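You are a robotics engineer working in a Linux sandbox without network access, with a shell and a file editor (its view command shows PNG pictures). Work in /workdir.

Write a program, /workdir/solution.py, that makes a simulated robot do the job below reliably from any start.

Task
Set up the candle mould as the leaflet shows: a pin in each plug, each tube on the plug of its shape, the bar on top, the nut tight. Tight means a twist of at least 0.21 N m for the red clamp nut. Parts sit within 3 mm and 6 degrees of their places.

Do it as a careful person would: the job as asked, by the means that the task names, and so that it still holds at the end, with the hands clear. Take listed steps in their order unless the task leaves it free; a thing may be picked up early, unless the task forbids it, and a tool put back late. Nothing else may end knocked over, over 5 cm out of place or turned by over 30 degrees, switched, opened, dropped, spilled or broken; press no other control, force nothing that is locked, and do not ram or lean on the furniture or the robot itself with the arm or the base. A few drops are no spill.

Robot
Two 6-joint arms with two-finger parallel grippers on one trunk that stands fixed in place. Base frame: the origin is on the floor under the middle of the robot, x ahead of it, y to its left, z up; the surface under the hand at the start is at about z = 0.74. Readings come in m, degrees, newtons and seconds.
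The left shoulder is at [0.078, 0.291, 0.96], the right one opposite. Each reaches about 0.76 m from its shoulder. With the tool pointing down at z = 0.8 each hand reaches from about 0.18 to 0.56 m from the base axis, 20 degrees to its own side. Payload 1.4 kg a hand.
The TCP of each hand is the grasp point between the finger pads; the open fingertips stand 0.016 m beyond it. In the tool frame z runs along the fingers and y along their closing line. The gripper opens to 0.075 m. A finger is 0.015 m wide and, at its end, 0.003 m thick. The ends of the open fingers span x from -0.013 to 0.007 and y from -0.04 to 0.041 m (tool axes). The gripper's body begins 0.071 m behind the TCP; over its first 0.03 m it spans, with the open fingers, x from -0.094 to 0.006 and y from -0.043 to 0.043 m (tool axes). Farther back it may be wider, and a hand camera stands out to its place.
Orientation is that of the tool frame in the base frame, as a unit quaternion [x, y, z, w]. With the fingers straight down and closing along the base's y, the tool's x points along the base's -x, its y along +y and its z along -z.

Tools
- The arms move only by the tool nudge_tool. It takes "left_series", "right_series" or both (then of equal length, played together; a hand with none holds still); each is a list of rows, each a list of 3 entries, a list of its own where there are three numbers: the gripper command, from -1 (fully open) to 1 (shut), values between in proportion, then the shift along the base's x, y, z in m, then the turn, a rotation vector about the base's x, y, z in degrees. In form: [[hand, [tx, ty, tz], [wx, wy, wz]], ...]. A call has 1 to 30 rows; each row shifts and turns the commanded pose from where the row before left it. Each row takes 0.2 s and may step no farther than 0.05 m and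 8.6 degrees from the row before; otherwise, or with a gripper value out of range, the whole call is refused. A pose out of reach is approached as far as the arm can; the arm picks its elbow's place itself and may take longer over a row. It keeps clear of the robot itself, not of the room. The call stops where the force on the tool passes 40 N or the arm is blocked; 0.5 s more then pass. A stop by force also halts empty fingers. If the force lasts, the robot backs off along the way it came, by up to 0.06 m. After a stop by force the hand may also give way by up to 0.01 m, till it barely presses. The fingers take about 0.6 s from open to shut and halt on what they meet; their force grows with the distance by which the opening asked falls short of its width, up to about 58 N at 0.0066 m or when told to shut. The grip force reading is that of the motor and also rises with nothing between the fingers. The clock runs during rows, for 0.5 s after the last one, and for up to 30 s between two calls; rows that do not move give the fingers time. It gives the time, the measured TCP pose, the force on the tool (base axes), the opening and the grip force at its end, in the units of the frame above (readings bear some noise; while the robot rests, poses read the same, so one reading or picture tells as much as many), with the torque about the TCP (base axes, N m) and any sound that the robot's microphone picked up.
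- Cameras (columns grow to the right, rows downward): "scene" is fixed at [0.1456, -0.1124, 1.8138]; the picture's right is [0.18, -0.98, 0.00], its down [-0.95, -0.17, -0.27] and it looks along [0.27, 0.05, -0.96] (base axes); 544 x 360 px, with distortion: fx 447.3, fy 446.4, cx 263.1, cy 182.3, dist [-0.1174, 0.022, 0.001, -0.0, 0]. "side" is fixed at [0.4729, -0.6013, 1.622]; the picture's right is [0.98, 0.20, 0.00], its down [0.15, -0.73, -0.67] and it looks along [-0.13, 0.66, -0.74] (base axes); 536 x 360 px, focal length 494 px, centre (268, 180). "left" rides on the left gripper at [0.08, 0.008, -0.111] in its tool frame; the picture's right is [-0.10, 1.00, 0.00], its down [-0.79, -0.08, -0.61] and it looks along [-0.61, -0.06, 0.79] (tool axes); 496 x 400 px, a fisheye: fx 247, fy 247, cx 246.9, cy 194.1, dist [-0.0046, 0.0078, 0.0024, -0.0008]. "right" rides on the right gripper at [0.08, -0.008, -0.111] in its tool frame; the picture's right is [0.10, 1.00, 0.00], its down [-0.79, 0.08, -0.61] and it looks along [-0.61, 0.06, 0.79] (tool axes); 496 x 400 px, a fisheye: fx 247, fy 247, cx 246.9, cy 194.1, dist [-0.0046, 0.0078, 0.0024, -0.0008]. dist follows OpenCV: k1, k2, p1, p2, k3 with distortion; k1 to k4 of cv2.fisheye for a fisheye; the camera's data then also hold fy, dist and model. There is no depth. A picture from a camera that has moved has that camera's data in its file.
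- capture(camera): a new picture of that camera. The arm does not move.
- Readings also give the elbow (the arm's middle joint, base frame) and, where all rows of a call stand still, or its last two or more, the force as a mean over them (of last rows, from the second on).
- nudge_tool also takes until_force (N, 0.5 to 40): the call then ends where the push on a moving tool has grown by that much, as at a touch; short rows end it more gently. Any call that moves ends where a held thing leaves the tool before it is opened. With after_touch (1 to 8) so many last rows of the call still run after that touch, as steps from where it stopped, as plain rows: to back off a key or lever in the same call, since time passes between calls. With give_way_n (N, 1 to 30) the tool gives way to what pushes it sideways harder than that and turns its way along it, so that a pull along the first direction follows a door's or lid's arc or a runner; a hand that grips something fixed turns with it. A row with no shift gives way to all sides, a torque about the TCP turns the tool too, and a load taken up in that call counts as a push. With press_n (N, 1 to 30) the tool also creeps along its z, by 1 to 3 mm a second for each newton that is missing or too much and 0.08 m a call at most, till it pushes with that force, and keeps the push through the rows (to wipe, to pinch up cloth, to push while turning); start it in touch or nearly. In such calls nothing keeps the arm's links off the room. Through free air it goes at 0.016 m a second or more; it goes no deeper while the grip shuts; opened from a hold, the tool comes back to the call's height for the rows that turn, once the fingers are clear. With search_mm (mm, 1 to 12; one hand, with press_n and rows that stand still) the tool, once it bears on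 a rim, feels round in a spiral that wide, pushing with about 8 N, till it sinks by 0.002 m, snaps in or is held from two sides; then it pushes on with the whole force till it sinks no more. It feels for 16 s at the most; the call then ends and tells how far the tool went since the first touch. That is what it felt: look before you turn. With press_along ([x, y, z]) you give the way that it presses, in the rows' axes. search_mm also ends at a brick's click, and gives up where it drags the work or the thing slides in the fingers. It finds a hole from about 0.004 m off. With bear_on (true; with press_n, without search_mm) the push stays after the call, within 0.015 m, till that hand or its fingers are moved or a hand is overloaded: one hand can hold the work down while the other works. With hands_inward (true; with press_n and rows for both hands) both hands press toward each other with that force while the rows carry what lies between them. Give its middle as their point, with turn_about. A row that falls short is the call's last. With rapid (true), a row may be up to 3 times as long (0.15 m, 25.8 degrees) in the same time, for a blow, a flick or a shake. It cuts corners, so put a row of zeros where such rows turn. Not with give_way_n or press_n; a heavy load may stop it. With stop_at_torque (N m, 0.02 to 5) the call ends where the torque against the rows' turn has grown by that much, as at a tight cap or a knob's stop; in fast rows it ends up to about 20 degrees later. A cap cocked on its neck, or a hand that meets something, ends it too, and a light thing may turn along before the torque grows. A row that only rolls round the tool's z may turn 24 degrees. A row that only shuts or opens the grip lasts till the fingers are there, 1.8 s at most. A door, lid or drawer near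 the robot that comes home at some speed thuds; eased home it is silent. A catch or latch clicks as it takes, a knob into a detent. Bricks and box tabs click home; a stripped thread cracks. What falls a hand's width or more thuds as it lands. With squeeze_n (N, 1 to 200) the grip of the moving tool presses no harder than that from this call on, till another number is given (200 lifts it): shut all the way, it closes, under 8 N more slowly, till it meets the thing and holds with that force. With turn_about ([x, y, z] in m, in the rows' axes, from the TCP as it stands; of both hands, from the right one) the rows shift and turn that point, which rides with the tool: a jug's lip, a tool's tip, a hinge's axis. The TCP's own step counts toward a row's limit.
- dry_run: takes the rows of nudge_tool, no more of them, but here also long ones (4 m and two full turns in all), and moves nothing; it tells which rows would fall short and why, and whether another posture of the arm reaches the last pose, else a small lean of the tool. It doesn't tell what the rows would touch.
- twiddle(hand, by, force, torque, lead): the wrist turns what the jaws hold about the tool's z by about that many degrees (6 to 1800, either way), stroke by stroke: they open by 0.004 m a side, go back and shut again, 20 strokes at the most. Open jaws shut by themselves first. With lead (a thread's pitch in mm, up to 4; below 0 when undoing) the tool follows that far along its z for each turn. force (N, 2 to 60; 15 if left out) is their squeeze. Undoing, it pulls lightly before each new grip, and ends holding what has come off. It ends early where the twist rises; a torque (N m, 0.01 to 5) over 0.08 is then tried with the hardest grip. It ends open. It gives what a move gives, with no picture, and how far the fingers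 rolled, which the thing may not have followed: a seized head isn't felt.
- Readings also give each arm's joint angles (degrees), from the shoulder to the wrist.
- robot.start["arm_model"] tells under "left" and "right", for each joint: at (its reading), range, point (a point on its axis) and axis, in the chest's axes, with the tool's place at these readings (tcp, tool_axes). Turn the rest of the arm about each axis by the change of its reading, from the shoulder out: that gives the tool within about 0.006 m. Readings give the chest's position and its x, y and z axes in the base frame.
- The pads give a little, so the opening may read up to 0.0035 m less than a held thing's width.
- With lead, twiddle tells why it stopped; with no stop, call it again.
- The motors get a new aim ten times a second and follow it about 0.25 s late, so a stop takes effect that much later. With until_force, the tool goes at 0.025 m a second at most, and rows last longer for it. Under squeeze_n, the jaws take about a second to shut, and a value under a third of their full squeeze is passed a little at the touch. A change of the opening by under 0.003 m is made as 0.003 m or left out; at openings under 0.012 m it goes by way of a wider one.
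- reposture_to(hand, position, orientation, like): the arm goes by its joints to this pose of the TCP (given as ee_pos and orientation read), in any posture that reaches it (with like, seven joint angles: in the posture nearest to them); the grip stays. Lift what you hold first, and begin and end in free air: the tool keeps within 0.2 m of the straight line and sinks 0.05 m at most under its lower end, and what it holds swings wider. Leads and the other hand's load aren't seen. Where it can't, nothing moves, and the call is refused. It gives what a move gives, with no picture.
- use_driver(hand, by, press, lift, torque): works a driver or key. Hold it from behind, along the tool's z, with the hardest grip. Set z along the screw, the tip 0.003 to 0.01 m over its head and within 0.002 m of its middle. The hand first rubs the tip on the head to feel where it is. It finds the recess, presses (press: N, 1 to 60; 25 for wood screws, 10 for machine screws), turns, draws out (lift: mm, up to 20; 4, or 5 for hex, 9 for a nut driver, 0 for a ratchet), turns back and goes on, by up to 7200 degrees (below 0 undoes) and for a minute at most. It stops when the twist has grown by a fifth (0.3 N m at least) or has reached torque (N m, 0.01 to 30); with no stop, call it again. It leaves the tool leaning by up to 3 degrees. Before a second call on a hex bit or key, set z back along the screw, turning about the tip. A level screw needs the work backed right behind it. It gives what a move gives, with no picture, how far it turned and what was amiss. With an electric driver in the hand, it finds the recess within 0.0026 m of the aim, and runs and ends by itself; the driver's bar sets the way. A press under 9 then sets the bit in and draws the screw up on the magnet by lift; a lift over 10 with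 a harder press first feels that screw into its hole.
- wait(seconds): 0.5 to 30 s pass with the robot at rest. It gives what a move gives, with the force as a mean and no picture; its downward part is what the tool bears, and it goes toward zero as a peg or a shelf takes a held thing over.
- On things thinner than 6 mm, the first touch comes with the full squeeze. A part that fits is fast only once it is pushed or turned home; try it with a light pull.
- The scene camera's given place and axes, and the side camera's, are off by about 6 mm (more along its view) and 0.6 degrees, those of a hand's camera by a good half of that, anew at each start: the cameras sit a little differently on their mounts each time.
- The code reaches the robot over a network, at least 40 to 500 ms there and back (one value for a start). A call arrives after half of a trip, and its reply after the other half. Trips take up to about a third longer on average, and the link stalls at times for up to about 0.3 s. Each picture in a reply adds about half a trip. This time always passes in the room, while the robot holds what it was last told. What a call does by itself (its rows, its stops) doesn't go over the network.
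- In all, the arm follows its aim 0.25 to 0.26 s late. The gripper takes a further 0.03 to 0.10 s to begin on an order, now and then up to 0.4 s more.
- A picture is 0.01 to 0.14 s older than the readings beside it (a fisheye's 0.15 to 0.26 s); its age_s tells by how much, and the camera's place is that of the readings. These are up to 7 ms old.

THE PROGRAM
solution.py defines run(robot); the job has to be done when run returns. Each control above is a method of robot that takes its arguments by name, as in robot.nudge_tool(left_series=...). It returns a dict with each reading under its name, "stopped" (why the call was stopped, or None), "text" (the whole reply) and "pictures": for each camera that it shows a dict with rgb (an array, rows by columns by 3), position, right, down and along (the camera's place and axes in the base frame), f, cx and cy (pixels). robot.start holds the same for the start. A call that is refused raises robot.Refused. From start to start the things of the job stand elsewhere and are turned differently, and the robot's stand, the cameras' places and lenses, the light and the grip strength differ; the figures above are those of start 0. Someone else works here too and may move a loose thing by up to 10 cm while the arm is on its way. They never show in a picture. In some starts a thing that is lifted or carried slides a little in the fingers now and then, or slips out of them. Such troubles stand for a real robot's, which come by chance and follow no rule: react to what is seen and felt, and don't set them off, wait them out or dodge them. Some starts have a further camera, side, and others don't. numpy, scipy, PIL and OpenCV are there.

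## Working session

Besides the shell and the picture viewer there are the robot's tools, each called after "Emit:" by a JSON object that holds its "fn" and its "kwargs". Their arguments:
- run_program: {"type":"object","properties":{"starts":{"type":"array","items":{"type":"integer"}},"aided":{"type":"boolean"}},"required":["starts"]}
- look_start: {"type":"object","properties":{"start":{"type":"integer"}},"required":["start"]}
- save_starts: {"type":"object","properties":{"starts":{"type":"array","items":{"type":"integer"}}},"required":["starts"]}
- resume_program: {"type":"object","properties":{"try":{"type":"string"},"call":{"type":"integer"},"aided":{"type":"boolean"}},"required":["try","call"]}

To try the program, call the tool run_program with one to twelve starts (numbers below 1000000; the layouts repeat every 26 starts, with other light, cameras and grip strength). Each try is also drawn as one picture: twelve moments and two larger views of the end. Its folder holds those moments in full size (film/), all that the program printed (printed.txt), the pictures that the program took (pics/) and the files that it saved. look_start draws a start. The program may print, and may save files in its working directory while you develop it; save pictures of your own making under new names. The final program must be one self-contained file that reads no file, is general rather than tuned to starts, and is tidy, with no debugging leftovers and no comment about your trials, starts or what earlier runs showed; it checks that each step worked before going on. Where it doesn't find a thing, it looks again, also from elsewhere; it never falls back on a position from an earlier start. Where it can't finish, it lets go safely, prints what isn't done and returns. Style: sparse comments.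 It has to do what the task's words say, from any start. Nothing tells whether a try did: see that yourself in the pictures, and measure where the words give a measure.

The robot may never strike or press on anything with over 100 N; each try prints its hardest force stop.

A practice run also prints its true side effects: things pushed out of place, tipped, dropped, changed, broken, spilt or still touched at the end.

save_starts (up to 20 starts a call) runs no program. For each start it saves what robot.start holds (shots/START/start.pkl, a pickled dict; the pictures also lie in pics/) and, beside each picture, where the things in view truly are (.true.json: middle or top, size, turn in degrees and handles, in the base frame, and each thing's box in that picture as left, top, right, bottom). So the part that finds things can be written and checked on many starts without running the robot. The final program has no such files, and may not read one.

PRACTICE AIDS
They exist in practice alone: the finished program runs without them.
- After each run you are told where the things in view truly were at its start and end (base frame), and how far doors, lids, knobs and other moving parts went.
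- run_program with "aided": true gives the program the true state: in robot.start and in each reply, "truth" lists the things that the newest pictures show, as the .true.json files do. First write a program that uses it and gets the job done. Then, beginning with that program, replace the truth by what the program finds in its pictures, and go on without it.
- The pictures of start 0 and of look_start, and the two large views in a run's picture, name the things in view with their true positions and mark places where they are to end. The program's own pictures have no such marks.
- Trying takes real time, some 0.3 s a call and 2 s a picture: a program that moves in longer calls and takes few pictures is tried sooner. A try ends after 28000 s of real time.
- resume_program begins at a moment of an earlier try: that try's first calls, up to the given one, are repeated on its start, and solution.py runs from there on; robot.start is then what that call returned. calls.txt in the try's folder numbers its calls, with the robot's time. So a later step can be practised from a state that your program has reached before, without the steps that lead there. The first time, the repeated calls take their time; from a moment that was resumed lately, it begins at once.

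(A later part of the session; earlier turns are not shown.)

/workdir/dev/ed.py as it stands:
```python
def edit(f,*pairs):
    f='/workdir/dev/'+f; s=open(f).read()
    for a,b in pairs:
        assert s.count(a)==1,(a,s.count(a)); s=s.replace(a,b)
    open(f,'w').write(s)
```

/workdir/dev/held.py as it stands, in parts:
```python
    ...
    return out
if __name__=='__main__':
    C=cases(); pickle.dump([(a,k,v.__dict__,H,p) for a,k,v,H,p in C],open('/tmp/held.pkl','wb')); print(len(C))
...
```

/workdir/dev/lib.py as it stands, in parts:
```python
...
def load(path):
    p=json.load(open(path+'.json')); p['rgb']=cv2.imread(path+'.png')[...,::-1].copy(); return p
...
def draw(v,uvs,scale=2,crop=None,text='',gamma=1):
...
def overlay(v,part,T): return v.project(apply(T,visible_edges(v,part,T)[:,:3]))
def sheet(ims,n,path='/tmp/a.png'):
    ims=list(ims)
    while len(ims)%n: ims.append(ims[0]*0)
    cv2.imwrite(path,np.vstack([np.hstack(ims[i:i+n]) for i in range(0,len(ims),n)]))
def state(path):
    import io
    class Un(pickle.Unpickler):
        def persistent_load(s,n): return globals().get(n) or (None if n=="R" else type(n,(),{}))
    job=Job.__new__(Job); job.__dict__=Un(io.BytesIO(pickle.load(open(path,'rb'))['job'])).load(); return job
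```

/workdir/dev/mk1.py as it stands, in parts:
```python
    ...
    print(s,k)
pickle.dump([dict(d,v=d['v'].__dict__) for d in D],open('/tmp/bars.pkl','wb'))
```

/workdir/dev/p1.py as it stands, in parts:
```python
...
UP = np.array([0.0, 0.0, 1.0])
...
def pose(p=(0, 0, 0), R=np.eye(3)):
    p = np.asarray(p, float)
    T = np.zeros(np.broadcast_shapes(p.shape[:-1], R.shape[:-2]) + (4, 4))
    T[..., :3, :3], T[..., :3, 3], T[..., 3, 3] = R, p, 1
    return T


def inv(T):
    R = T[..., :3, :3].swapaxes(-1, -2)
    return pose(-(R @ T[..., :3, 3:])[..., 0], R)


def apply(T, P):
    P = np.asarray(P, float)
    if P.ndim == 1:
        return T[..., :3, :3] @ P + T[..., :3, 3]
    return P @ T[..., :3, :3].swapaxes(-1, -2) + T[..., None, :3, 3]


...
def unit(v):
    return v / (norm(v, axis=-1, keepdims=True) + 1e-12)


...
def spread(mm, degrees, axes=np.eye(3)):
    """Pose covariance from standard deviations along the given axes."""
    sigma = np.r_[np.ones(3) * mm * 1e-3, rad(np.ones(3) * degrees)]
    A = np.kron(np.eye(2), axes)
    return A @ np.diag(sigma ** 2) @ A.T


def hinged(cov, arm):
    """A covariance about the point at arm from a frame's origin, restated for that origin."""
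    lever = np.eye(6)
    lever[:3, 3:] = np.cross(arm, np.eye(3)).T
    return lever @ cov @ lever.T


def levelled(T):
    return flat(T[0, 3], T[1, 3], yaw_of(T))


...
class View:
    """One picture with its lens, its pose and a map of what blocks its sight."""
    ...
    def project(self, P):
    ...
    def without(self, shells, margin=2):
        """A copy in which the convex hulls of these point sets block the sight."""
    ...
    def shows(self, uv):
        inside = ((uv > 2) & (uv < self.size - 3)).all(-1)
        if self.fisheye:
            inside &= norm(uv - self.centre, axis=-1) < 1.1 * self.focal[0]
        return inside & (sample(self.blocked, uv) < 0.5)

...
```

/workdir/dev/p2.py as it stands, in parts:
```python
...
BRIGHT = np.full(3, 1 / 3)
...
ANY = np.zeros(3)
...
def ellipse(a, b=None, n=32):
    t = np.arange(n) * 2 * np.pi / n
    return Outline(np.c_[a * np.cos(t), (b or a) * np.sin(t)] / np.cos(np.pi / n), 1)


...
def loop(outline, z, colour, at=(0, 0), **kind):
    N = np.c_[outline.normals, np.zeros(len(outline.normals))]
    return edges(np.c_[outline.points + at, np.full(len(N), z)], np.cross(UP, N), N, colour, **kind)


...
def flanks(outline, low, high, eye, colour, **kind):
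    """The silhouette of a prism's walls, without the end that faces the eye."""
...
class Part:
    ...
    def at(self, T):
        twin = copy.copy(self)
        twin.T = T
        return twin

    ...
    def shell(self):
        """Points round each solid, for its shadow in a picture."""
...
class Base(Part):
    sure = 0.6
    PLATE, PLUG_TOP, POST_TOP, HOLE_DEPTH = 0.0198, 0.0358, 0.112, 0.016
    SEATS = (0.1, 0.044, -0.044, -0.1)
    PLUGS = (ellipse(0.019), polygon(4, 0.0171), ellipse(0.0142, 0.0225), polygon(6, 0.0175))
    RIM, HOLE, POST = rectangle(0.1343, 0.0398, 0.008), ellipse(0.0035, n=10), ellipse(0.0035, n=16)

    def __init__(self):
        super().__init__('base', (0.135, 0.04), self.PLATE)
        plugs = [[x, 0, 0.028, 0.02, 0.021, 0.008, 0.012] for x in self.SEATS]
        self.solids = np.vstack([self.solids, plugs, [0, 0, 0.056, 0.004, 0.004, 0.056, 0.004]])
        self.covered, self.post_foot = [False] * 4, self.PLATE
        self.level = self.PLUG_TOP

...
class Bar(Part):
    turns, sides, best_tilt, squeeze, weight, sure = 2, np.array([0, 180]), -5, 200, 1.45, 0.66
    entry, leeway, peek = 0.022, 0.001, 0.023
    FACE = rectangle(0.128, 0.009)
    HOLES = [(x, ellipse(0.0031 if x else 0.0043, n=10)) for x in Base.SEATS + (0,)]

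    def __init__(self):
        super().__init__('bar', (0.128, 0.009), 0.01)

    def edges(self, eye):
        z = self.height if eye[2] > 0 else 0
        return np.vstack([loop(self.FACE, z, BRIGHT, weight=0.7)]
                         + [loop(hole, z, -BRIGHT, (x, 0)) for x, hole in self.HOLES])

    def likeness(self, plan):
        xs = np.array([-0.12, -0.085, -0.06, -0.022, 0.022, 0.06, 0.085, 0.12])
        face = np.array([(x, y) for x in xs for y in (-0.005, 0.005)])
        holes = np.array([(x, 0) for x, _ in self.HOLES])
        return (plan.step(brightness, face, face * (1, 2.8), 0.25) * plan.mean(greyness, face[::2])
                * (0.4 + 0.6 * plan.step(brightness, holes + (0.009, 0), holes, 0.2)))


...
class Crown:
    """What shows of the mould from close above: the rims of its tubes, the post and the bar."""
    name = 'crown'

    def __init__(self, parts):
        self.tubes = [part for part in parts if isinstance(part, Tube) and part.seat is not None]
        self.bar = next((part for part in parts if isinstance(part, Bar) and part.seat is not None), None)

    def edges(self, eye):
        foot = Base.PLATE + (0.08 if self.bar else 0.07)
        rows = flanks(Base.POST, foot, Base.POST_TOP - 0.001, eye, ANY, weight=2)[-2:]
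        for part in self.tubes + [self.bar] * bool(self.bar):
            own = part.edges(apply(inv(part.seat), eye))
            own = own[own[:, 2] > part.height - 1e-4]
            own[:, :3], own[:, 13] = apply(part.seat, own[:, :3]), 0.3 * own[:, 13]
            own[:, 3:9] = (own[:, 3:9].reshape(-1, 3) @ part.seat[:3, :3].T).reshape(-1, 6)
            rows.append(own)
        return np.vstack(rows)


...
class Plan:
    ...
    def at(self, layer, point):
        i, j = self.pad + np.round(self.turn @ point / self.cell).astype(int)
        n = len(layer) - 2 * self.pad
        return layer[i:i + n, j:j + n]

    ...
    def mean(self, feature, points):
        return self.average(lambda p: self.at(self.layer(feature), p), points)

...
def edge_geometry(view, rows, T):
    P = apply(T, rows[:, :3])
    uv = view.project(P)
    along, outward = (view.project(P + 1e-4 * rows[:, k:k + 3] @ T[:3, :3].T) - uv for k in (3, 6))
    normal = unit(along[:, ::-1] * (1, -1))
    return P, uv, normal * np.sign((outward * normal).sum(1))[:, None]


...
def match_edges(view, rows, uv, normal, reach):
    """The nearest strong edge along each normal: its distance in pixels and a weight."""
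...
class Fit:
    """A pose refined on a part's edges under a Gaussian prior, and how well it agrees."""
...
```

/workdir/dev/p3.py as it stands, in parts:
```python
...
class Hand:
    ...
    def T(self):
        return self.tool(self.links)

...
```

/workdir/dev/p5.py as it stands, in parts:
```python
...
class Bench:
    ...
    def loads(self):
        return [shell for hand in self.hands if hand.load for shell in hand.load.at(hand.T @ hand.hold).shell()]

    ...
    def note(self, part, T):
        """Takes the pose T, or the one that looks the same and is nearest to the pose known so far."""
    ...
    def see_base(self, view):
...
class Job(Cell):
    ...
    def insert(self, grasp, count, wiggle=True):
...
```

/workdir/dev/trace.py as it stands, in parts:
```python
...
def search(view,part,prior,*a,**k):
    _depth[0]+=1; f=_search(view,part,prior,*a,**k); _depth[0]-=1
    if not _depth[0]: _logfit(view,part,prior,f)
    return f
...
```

```bash
cd /workdir/dev; cat > b2.py <<'E'
from lib import *
D=pickle.load(open('/tmp/bars.pkl','rb'))
for d in D:
    v=View.__new__(View); v.__dict__=d['v']; v.image=v.image.astype(np.float32); v.blocked=v.blocked.astype(np.float32); d['v']=v
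def resid(v,rows,T,reach=2.5):
    rows=rows[v.shows(v.project(apply(T,rows[:,:3])))] if len(rows) else rows
    if not len(rows): return np.zeros(0)
    P,uv,n=edge_geometry(v,rows,T); dist,w=match_edges(v,rows,uv,n,reach)
    px=((v.project(P+1e-4*rows[:,6:9]@T[:3,:3].T)-uv)*n).sum(1)/.1
    return (dist/px)[w>.6]
if __name__=='__main__':
  for r1,r2 in ((.0037,.0047),):
    Bar.HOLES=[(x,ellipse(r1 if x else r2,n=16)) for x in Base.SEATS+(0,)]; bar=Bar()
    for d in D[::2]:
        v=d['v']; T0=d['base']@d['rel']@pose(-UP*.005); f=search(v,bar,T0,spread(3,1),600,2)
        print(d['s'],d['c'],'q%.2f'%f.quality,'face %.2f'%np.median(resid(v,loop(bar.FACE,.01,BRIGHT),f.T)),['%.2f'%np.mean(resid(v,loop(h,.01,-BRIGHT,(x,0)),f.T)) for x,h in Bar.HOLES],np.sqrt(np.diag(f.cov)[:3])*1e3)
E
python3 b2.py 2>&1 | grep -v Warn | grep -v "ret = \|return _"
```

```text
2 352 q0.73 face 0.02 ['-0.07', '-0.02', '-0.18', 'nan', '0.03'] [0.191 0.096 0.281]
5 381 q0.75 face 0.01 ['nan', '0.01', '-0.28', '-0.75', '-0.20'] [0.169 0.344 0.404]
5 393 q0.78 face 0.00 ['nan', '-0.01', '-0.33', '-0.82', '-0.16'] [0.169 0.334 0.392]
5 405 q0.76 face 0.00 ['nan', '-0.01', '-0.41', '-0.68', '-0.23'] [0.169 0.334 0.401]
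6 338 q0.79 face 0.02 ['-0.63', '-0.58', '-0.05', 'nan', '-0.19'] [0.168 0.377 0.372]
6 352 q0.79 face 0.04 ['-0.36', '-0.66', '-0.06', 'nan', '-0.26'] [0.165 0.395 0.389]
7 338 q0.78 face -0.04 ['-0.78', '-0.28', '0.12', 'nan', '0.01'] [0.169 0.344 0.391]
7 350 q0.80 face -0.05 ['-0.78', '-0.25', '0.12', 'nan', '-0.01'] [0.168 0.339 0.385]
7 368 q0.81 face -0.03 ['-0.80', '-0.25', '0.11', 'nan', '-0.00'] [0.168 0.338 0.384]
8 334 q0.79 face -0.03 ['-0.30', '-0.71', '-0.03', '-0.03', '-0.27'] [0.15  0.195 0.163]
8 350 q0.79 face -0.02 ['-0.29', '-0.72', '-0.04', '-0.02', '-0.26'] [0.15  0.193 0.161]
13 349 q0.77 face -0.05 ['-0.52', '-0.58', '0.00', '-0.08', '-0.13'] [0.157 0.203 0.187]
13 460 q0.79 face -0.03 ['-0.46', '-0.63', '-0.00', '-0.01', '-0.12'] [0.154 0.174 0.167]
18 348 q0.80 face -0.00 ['0.00', '-0.07', '-0.40', 'nan', '-0.04'] [0.187 0.091 0.246]
18 357 q0.78 face -0.02 ['0.01', '-0.11', '-0.45', 'nan', '-0.04'] [0.188 0.092 0.249]
18 369 q0.78 face -0.02 ['0.00', '-0.08', '-0.40', 'nan', '-0.04'] [0.188 0.091 0.248]
19 443 q0.61 face 0.03 ['0.05', '-0.30', '-0.35', '0.51', '-0.41'] [0.157 0.171 0.112]
19 455 q0.60 face 0.05 ['0.04', '-0.43', '-0.54', '0.68', '-0.33'] [0.159 0.173 0.115]
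```

```bash
cd /workdir/dev; cat > b3.py <<'E'
from b2 import *
import warnings; warnings.simplefilter('ignore')
Bar.HOLES=[(x,ellipse(.00365 if x else .0046,n=16)) for x in Base.SEATS+(0,)]; bar=Bar()
class Post:
    R,r=.004,.0031
    def parts(s,eye): return np.vstack(flanks(ellipse(s.R,n=16),.092,.110,eye,ANY)[-2:]),loop(ellipse(s.r,n=16),.112,BRIGHT,contrast=30),np.vstack(flanks(ellipse(.0035,n=16),.06,.088,eye,ANY)[-2:])
    def edges(s,eye): return np.vstack(s.parts(eye)[:2])
p=Post(); ims=[]
for d in D[::2]:
    v=d['v']; T0=d['base']@d['rel']@pose(-UP*.005); fb=search(v,bar,T0,spread(3,1),600,2)
    B=fb.T@pose(UP*.005)@inv(d['rel']); B=pose(apply(B,UP*.112)-UP*.112,d['base'][:3,:3])
    f=search(v,p,B,spread(1.,.01),600,2); eye=apply(inv(f.T),v.eye)
    print(d['s'],d['c'],'q%.2f'%f.quality,['%.2f'%np.mean(resid(v,r,f.T)) for r in p.parts(eye)],(apply(inv(B),f.T[:3,3])*1e3).round(1),'ray',unit(UP*.112-eye).round(2))
    c=v.project(apply(f.T,UP*.105)); ims.append(draw(v,[(overlay(v,p,f.T),(0,255,0))],6,(*c,50,50),str(d['s'])))
sheet(ims,6)
E
python3 b3.py
```

```text
2 352 q0.91 ['-0.22', '0.01', '0.33'] [-0.1  0.2 -0.2] ray [ 0.28 -0.18 -0.94]
5 381 q0.86 ['0.14', '0.20', '0.30'] [-0.1 -0.3  0.5] ray [-0.58 -0.08 -0.81]
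5 393 q0.88 ['0.22', '0.09', '0.52'] [ 0.2 -0.7  0.4] ray [-0.62 -0.07 -0.78]
5 405 q0.93 ['0.17', '0.06', '0.59'] [-0.4  0.   0.7] ray [-0.62 -0.08 -0.78]
6 338 q0.85 ['0.21', '0.11', '0.79'] [-0.1  0.2  0.5] ray [-0.69 -0.09 -0.72]
6 352 q0.90 ['0.19', '0.09', '0.85'] [-0.3 -0.   0.8] ray [-0.68 -0.09 -0.73]
7 338 q0.91 ['0.14', '0.09', '0.56'] [-0.3 -0.   0.5] ray [-0.6  -0.09 -0.8 ]
7 350 q0.93 ['0.18', '-0.02', '0.66'] [0.1 0.3 0.1] ray [-0.63 -0.08 -0.78]
7 368 q0.93 ['0.08', '0.02', '0.51'] [-0.2  0.   0.3] ray [-0.63 -0.08 -0.77]
8 334 q0.89 ['-0.03', '0.18', '0.49'] [-0.3  0.4  0.6] ray [-0.8  -0.07 -0.6 ]
8 350 q0.90 ['-0.01', '0.18', '0.67'] [-0.2  0.3  0.4] ray [-0.8  -0.07 -0.6 ]
13 349 q0.92 ['0.09', '0.11', '0.54'] [ 1.9  1.6 -1.6] ray [-0.68 -0.07 -0.73]
13 460 q0.88 ['0.12', '0.14', '0.68'] [-0.1  0.   0.4] ray [-0.69 -0.06 -0.72]
18 348 q0.89 ['-0.21', '0.06', '0.28'] [-0.3  0.5 -0.3] ray [ 0.31 -0.16 -0.94]
18 357 q0.87 ['-0.32', '0.02', '-0.38'] [ 0.  -0.4 -0. ] ray [ 0.34 -0.16 -0.93]
18 369 q0.88 ['-0.32', '0.05', '-0.29'] [ 0.1 -0.2 -0.1] ray [ 0.34 -0.16 -0.93]
19 443 q0.51 ['-0.09', '0.41', '0.27'] [ 0.   0.  -0.1] ray [ 0.88 -0.1  -0.46]
19 455 q0.58 ['-0.08', '0.37', '0.60'] [-0.7  0.4 -1.5] ray [ 0.87 -0.13 -0.47]
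```

View /tmp/a.png

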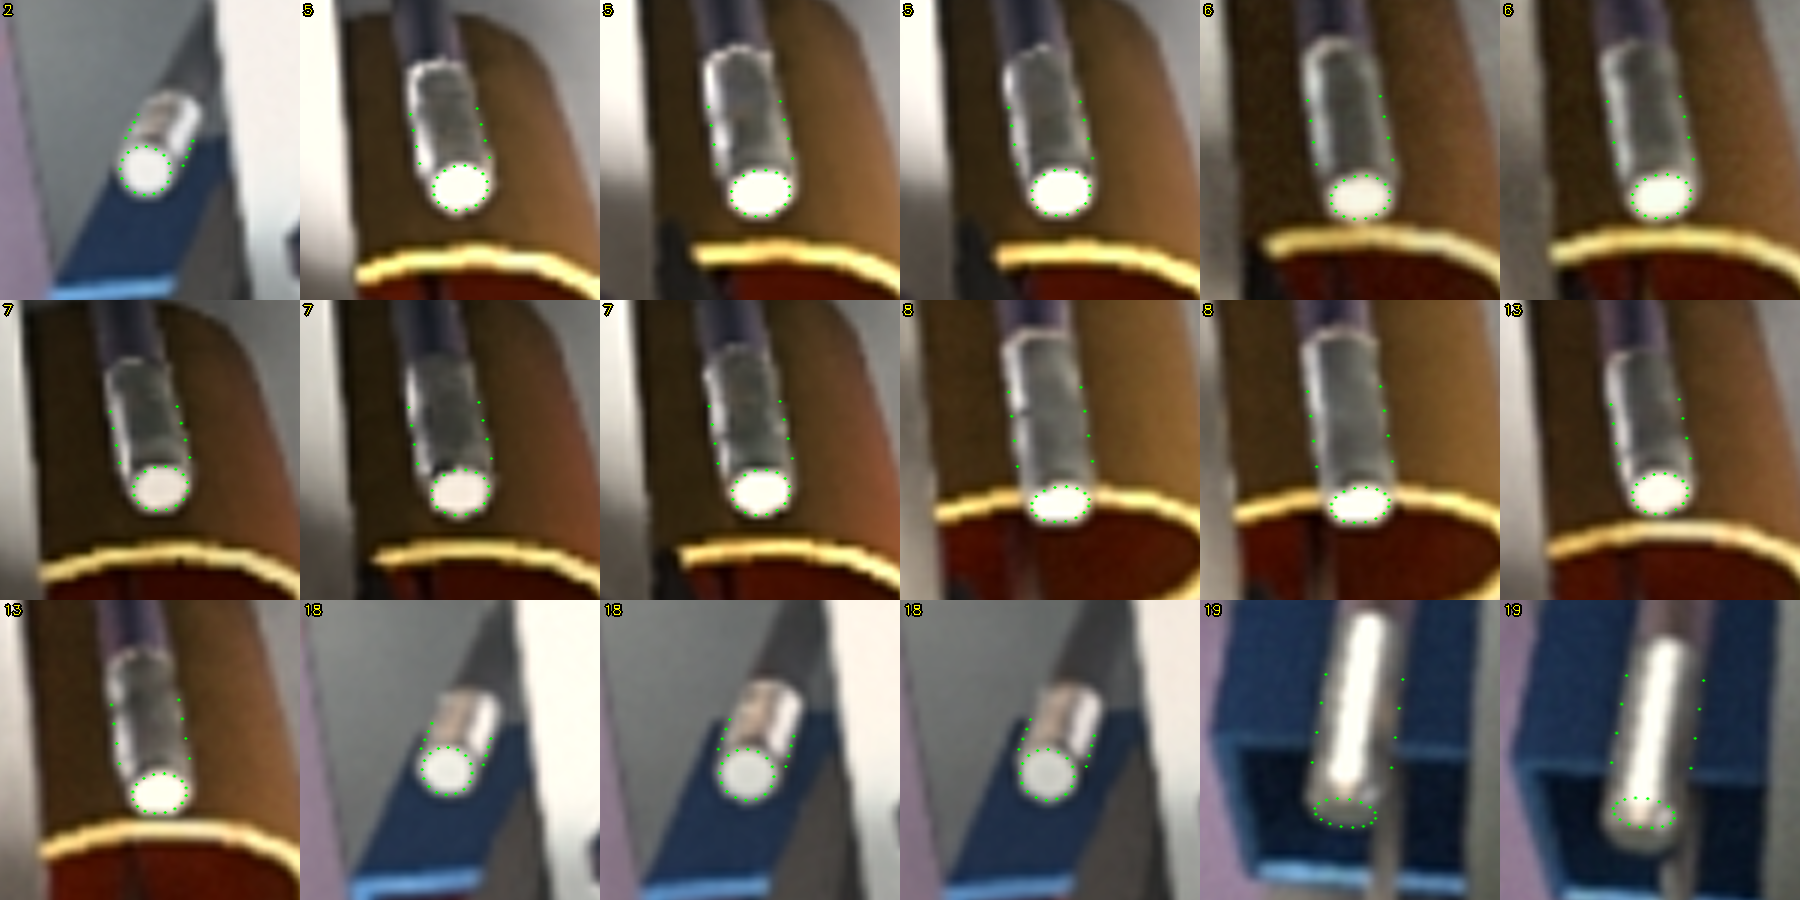

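```bash
cd /workdir/dev; python3 - <<'E'
import sys; sys.path.insert(0,'/workdir/dev')
from ed import edit
edit('p2.py',
("ellipse(0.0035, n=10), ellipse(0.0035, n=16)","ellipse(0.0035, n=10), ellipse(0.004, n=16)"),
("ellipse(0.0031 if x else 0.0043, n=10)","ellipse(0.00365 if x else 0.0046, n=12)"),
("""        rows = flanks(Base.POST, foot, Base.POST_TOP - 0.001, eye, ANY, weight=2)[-2:]
""","""        rows = flanks(Base.POST, foot, Base.POST_TOP - 0.001, eye, ANY, weight=1)[-2:]
        rows.append(loop(self.POST_FACE, Base.POST_TOP, BRIGHT, contrast=50, weight=2))
"""),
("""    name = 'crown'
""","""    name, POST_FACE = 'crown', ellipse(0.00315, n=12)
"""))
E
cat > b4.py <<'E'
from b2 import *
import warnings; warnings.simplefilter('ignore')
jobs={s:state(f'/workdir/runs/022_start{s}/state9.pkl') for s in {d['s'] for d in D}}
def run(label,zs):
    E=[]
    for d in D:
        j=jobs[d['s']]; v=d['v']; bar=j.bar; j.base.T=d['base']; j.note(j.base,d['base']); h=[h for h in j.hands if h.side==d['side']][0]
        if 'fb' not in d: d['fb']=search(v,bar,d['base']@d['rel']@pose(-UP*.005),spread(3,1),600,2).T
        j.loads=lambda:list(bar.at(d['fb']).shell())
        for _ in range(2):
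            try: zs(j,v)
            except Trouble: pass
        E.append((apply(inv(j.base.T)@d['fb'],UP*.005)-d['rel'][:3,3])*1e3)
    E=np.array(E); S=np.array([d['s'] for d in D])
    print(label,' '.join('%d:%s'%(s,np.median(E[S==s],0).round(1)) for s in np.unique(S)),'rms',np.sqrt((E**2).mean(0)).round(2))
run('now',lambda j,v:j.see_base(v))
for z,t in ((.8,.25),(2,.25),(2,.5),(4,.5)):
    def f(j,v):
        view=v.without(j.loads()); fit=Fit(view,Crown(j.parts),levelled(j.base.T),hinged(spread((2,2,z),(t,t,.7)),UP*.1)); j.note(j.base,fit.T)
    run(f'crown {z} {t}',f)
E
python3 b4.py
```

```text
now 2:[ 0.3  0.5 -0.2] 5:[ 0.4 -0.1  0.2] 6:[-0.   0.2 -0.6] 7:[-0.3  0.3 -0.9] 8:[-0.1  0.  -0.8] 13:[-0.5 -0.  -0.2] 18:[ 0.   0.2 -0.6] 19:[-0.4  0.1 -0. ] rms [0.59 0.85 0.7 ]
crown 0.8 0.25 2:[0.3 0.3 0.1] 5:[ 0.3 -0.2  0.2] 6:[-0.1  0.2 -0.6] 7:[-0.5  0.2 -0.9] 8:[-0.1 -0.1 -0.8] 13:[-0.5 -0.1 -0.1] 18:[-0.1  0.1 -0. ] 19:[-0.2 -1.7  0. ] rms [0.56 0.71 0.71]
crown 2 0.25 2:[ 0.4  0.3 -0.3] 5:[ 0.1 -0.2 -0. ] 6:[-1.7 -0.  -2.4] 7:[-0.6  0.2 -1.1] 8:[-0.1 -0.1 -0.7] 13:[-1.  -0.1 -0.7] 18:[-0.2  0.2  0.4] 19:[-0.5 -0.  -0.1] rms [0.97 0.54 1.17]
crown 2 0.5 2:[0.2 0.2 0. ] 5:[ 0.  -0.3  0. ] 6:[-1.7 -0.1 -2.3] 7:[-0.6 -0.  -1. ] 8:[-0.1 -0.2 -0.7] 13:[-0.8 -0.2 -0.4] 18:[-0.3  0.1  0.6] 19:[-0.5 -0.  -0.1] rms [0.96 0.55 1.11]
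crown 4 0.5 2:[ 0.3  0.2 -0.1] 5:[ 0.  -0.3 -0.1] 6:[-1.8 -0.1 -2.4] 7:[-0.7 -0.  -1. ] 8:[-0.1 -0.2 -0.7] 13:[-1.  -0.2 -0.6] 18:[-0.3  0.2  0.7] 19:[-0.7 -0.9  0. ] rms [1.03 0.57 1.19]
```

```bash
cd /workdir; ls dev; wc -l dev/p*.py
```

```text
a1.py
arm0.py
armcal.py
armcal2.py
armcal3.py
b1.py
b2.py
b3.py
b4.py
basegeo.py
build.sh
cam.py
e_cal.py
e_prime.py
e_step.py
e_step2.py
ed.py
edge.py
f1.py
f2.py
fing.py
held.py
k1.py
k2.py
k3.py
kin.py
lib.py
mk1.py
n1.py
n2.py
old
p1.py
p2.py
p3.py
p4.py
p5.py
pecks.py
pins.py
pins2.py
pins3.py
pins4.py
plot.py
rec.py
rp.py
show.py
slides.py
sv1.py
sv2.py
sv3.py
sv4.py
sv5.py
t1.py
t2.py
t3.py
t4.py
t5.py
t6.py
t7.py
trace.py
x_bar.py
x_bar2.py
x_nut.py
x_nut2.py
x_nut3.py
x_old.py
x_under.py
z1.py
z2.py
z3.py
z4.py
  192 dev/p1.py
  545 dev/p2.py
  314 dev/p3.py
  134 dev/p4.py
  590 dev/p5.py
   13 dev/pecks.py
    9 dev/pins.py
    9 dev/pins2.py
   17 dev/pins3.py
   13 dev/pins4.py
   16 dev/plot.py
 1852 total
```

```bash
cd /workdir/dev; cat p1*.py
```

```text
"""Sets up the candle mould: pins, tubes, bar, nut.

The scene camera gives a map of the kit. Each hand calibrates its arm and camera on the
mould base, then fits known part outlines in its own pictures to pick and place the parts.
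Poses are 4x4 matrices in the base frame; lengths are in metres, angles in radians.
"""
import copy

import cv2
import numpy as np
from scipy.optimize import least_squares
from scipy.spatial.transform import Rotation

TABLE = 0.74
UP = np.array([0.0, 0.0, 1.0])
rad = np.radians
norm = np.linalg.norm


class Trouble(Exception):
    """A step did not work out."""


# ---------------------------------------------------------------- geometry

def rot(axis, angle):
    angle = np.asarray(angle, float)
    R = np.zeros(angle.shape + (3, 3))
    i, j = (axis + 1) % 3, (axis + 2) % 3
    R[..., axis, axis] = 1
    R[..., i, i] = R[..., j, j] = np.cos(angle)
    R[..., j, i] = np.sin(angle)
    R[..., i, j] = -np.sin(angle)
    return R


def expm(w):
    w = np.array(w, float)
    return Rotation.from_rotvec(w.reshape(-1, 3)).as_matrix().reshape(w.shape + (3,))


def logm(R):
    return Rotation.from_matrix(R.reshape(-1, 3, 3)).as_rotvec().reshape(R.shape[:-1])


def pose(p=(0, 0, 0), R=np.eye(3)):
    p = np.asarray(p, float)
    T = np.zeros(np.broadcast_shapes(p.shape[:-1], R.shape[:-2]) + (4, 4))
    T[..., :3, :3], T[..., :3, 3], T[..., 3, 3] = R, p, 1
    return T


def inv(T):
    R = T[..., :3, :3].swapaxes(-1, -2)
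    return pose(-(R @ T[..., :3, 3:])[..., 0], R)


def apply(T, P):
    P = np.asarray(P, float)
    if P.ndim == 1:
        return T[..., :3, :3] @ P + T[..., :3, 3]
    return P @ T[..., :3, :3].swapaxes(-1, -2) + T[..., None, :3, 3]


def shifted(T, d):
    return pose(d) @ T


def nudged(T, d):
    """T shifted by d[:3] and turned about its own origin by d[3:], in world axes."""
    return pose(T[..., :3, 3] + d[..., :3], expm(d[..., 3:]) @ T[..., :3, :3])


def offset(A, B):
    turn = logm(A[..., :3, :3] @ B[..., :3, :3].swapaxes(-1, -2))
    return np.concatenate([A[..., :3, 3] - B[..., :3, 3], turn], -1)


def flat(x, y, yaw=0.0, z=TABLE):
    return pose(np.stack(np.broadcast_arrays(x, y, z), -1), rot(2, yaw))


def yaw_of(T):
    return np.arctan2(T[..., 1, 0], T[..., 0, 0])


def lean_of(T):
    return np.arccos(np.clip(T[..., 2, 2], -1, 1))


def unit(v):
    return v / (norm(v, axis=-1, keepdims=True) + 1e-12)


def ramp(x, low, high):
    return np.clip((x - low) / (high - low), 0, 1)


def spread(mm, degrees, axes=np.eye(3)):
    """Pose covariance from standard deviations along the given axes."""
    sigma = np.r_[np.ones(3) * mm * 1e-3, rad(np.ones(3) * degrees)]
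    A = np.kron(np.eye(2), axes)
    return A @ np.diag(sigma ** 2) @ A.T


def hinged(cov, arm):
    """A covariance about the point at arm from a frame's origin, restated for that origin."""
    lever = np.eye(6)
    lever[:3, 3:] = np.cross(arm, np.eye(3)).T
    return lever @ cov @ lever.T


def levelled(T):
    return flat(T[0, 3], T[1, 3], yaw_of(T))


def turned_about(point, R):
    return pose(point) @ pose(R=R) @ pose(-np.asarray(point))


def tool_axes(azimuth, tilt):
    """Fingers down, leaning by tilt toward azimuth, with the closing line level."""
    return rot(2, azimuth) @ rot(1, np.pi - np.asarray(tilt))


# ---------------------------------------------------------------- cameras

def sample(image, uv):
    uv = np.asarray(uv, np.float32)
    grid = uv.reshape(len(uv), -1, 2)
    values = cv2.remap(image, grid, None, cv2.INTER_LINEAR, borderMode=cv2.BORDER_REPLICATE)
    return values.reshape(uv.shape[:-1] + image.shape[2:])


class View:
    """One picture with its lens, its pose and a map of what blocks its sight."""

    def __init__(self, picture, gains=1.0):
        self.image = (np.asarray(picture['rgb']) * gains).astype(np.float32)
        axes = np.array([picture['right'], picture['down'], picture['along']], float).T
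        self.T = pose(picture['position'], Rotation.from_matrix(axes).as_matrix())
        self.focal = np.array([picture['f'], picture.get('fy', picture['f'])], float)
        self.centre = np.array([picture['cx'], picture['cy']], float)
        self.fisheye = picture.get('model') == 'fisheye'
        self.dist = np.array(picture.get('dist', np.zeros(5)), float)
        self.size = np.array(self.image.shape[1::-1])
        self.blocked = np.zeros(self.image.shape[:2], np.float32)

    @property
    def eye(self):
        return self.T[:3, 3]

    def project(self, P):
        X, k = (P - self.eye) @ self.T[:3, :3], self.dist
        if self.fisheye:
            r = np.hypot(X[..., 0], X[..., 1]) + 1e-12
            t = np.arctan2(r, X[..., 2])
            u = np.minimum(t * t, 2.5)
            xy = X[..., :2] * (t * (1 + u * (k[0] + u * (k[1] + u * (k[2] + u * k[3])))) / r)[..., None]
        else:
            x, y = np.moveaxis(X[..., :2] / np.maximum(X[..., 2:], 1e-3), -1, 0)
            u = np.minimum(x * x + y * y, 1.5)
            g = 1 + u * (k[0] + u * (k[1] + u * k[4]))
            xy = np.stack([x * g + 2 * k[2] * x * y + k[3] * (u + 2 * x * x),
                           y * g + 2 * k[3] * x * y + k[2] * (u + 2 * y * y)], -1)
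        return xy * self.focal + self.centre

    def without(self, shells, margin=2):
        """A copy in which the convex hulls of these point sets block the sight."""
        view = copy.copy(self)
        view.blocked = self.blocked.copy()
        for P in shells:
            if ((P - self.eye) @ self.T[:3, 2]).min() > 0:
                corners = cv2.convexHull(np.clip(self.project(P), -3000, 3000).round().astype(np.int32))
                cv2.fillConvexPoly(view.blocked, corners, 1)
                cv2.polylines(view.blocked, [corners], True, 1, 2 * margin)
        return view

    def shows(self, uv):
        inside = ((uv > 2) & (uv < self.size - 3)).all(-1)
        if self.fisheye:
            inside &= norm(uv - self.centre, axis=-1) < 1.1 * self.focal[0]
        return inside & (sample(self.blocked, uv) < 0.5)

    def plan(self, z, middle, half, step):
        """The picture laid onto the level plane at z: colours, validity and the grid."""
        ticks = np.arange(-half, half, step)
        grid = np.stack(np.broadcast_arrays(middle[0] + ticks[:, None], middle[1] + ticks, z), -1)
        uv = self.project(grid)
        pixels = step * self.focal[0] / norm(np.r_[middle[:2], z] - self.eye)
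        image = cv2.GaussianBlur(self.image, (0, 0), max(0.3, 0.35 * pixels))
        return sample(image, uv), self.shows(uv), grid
```

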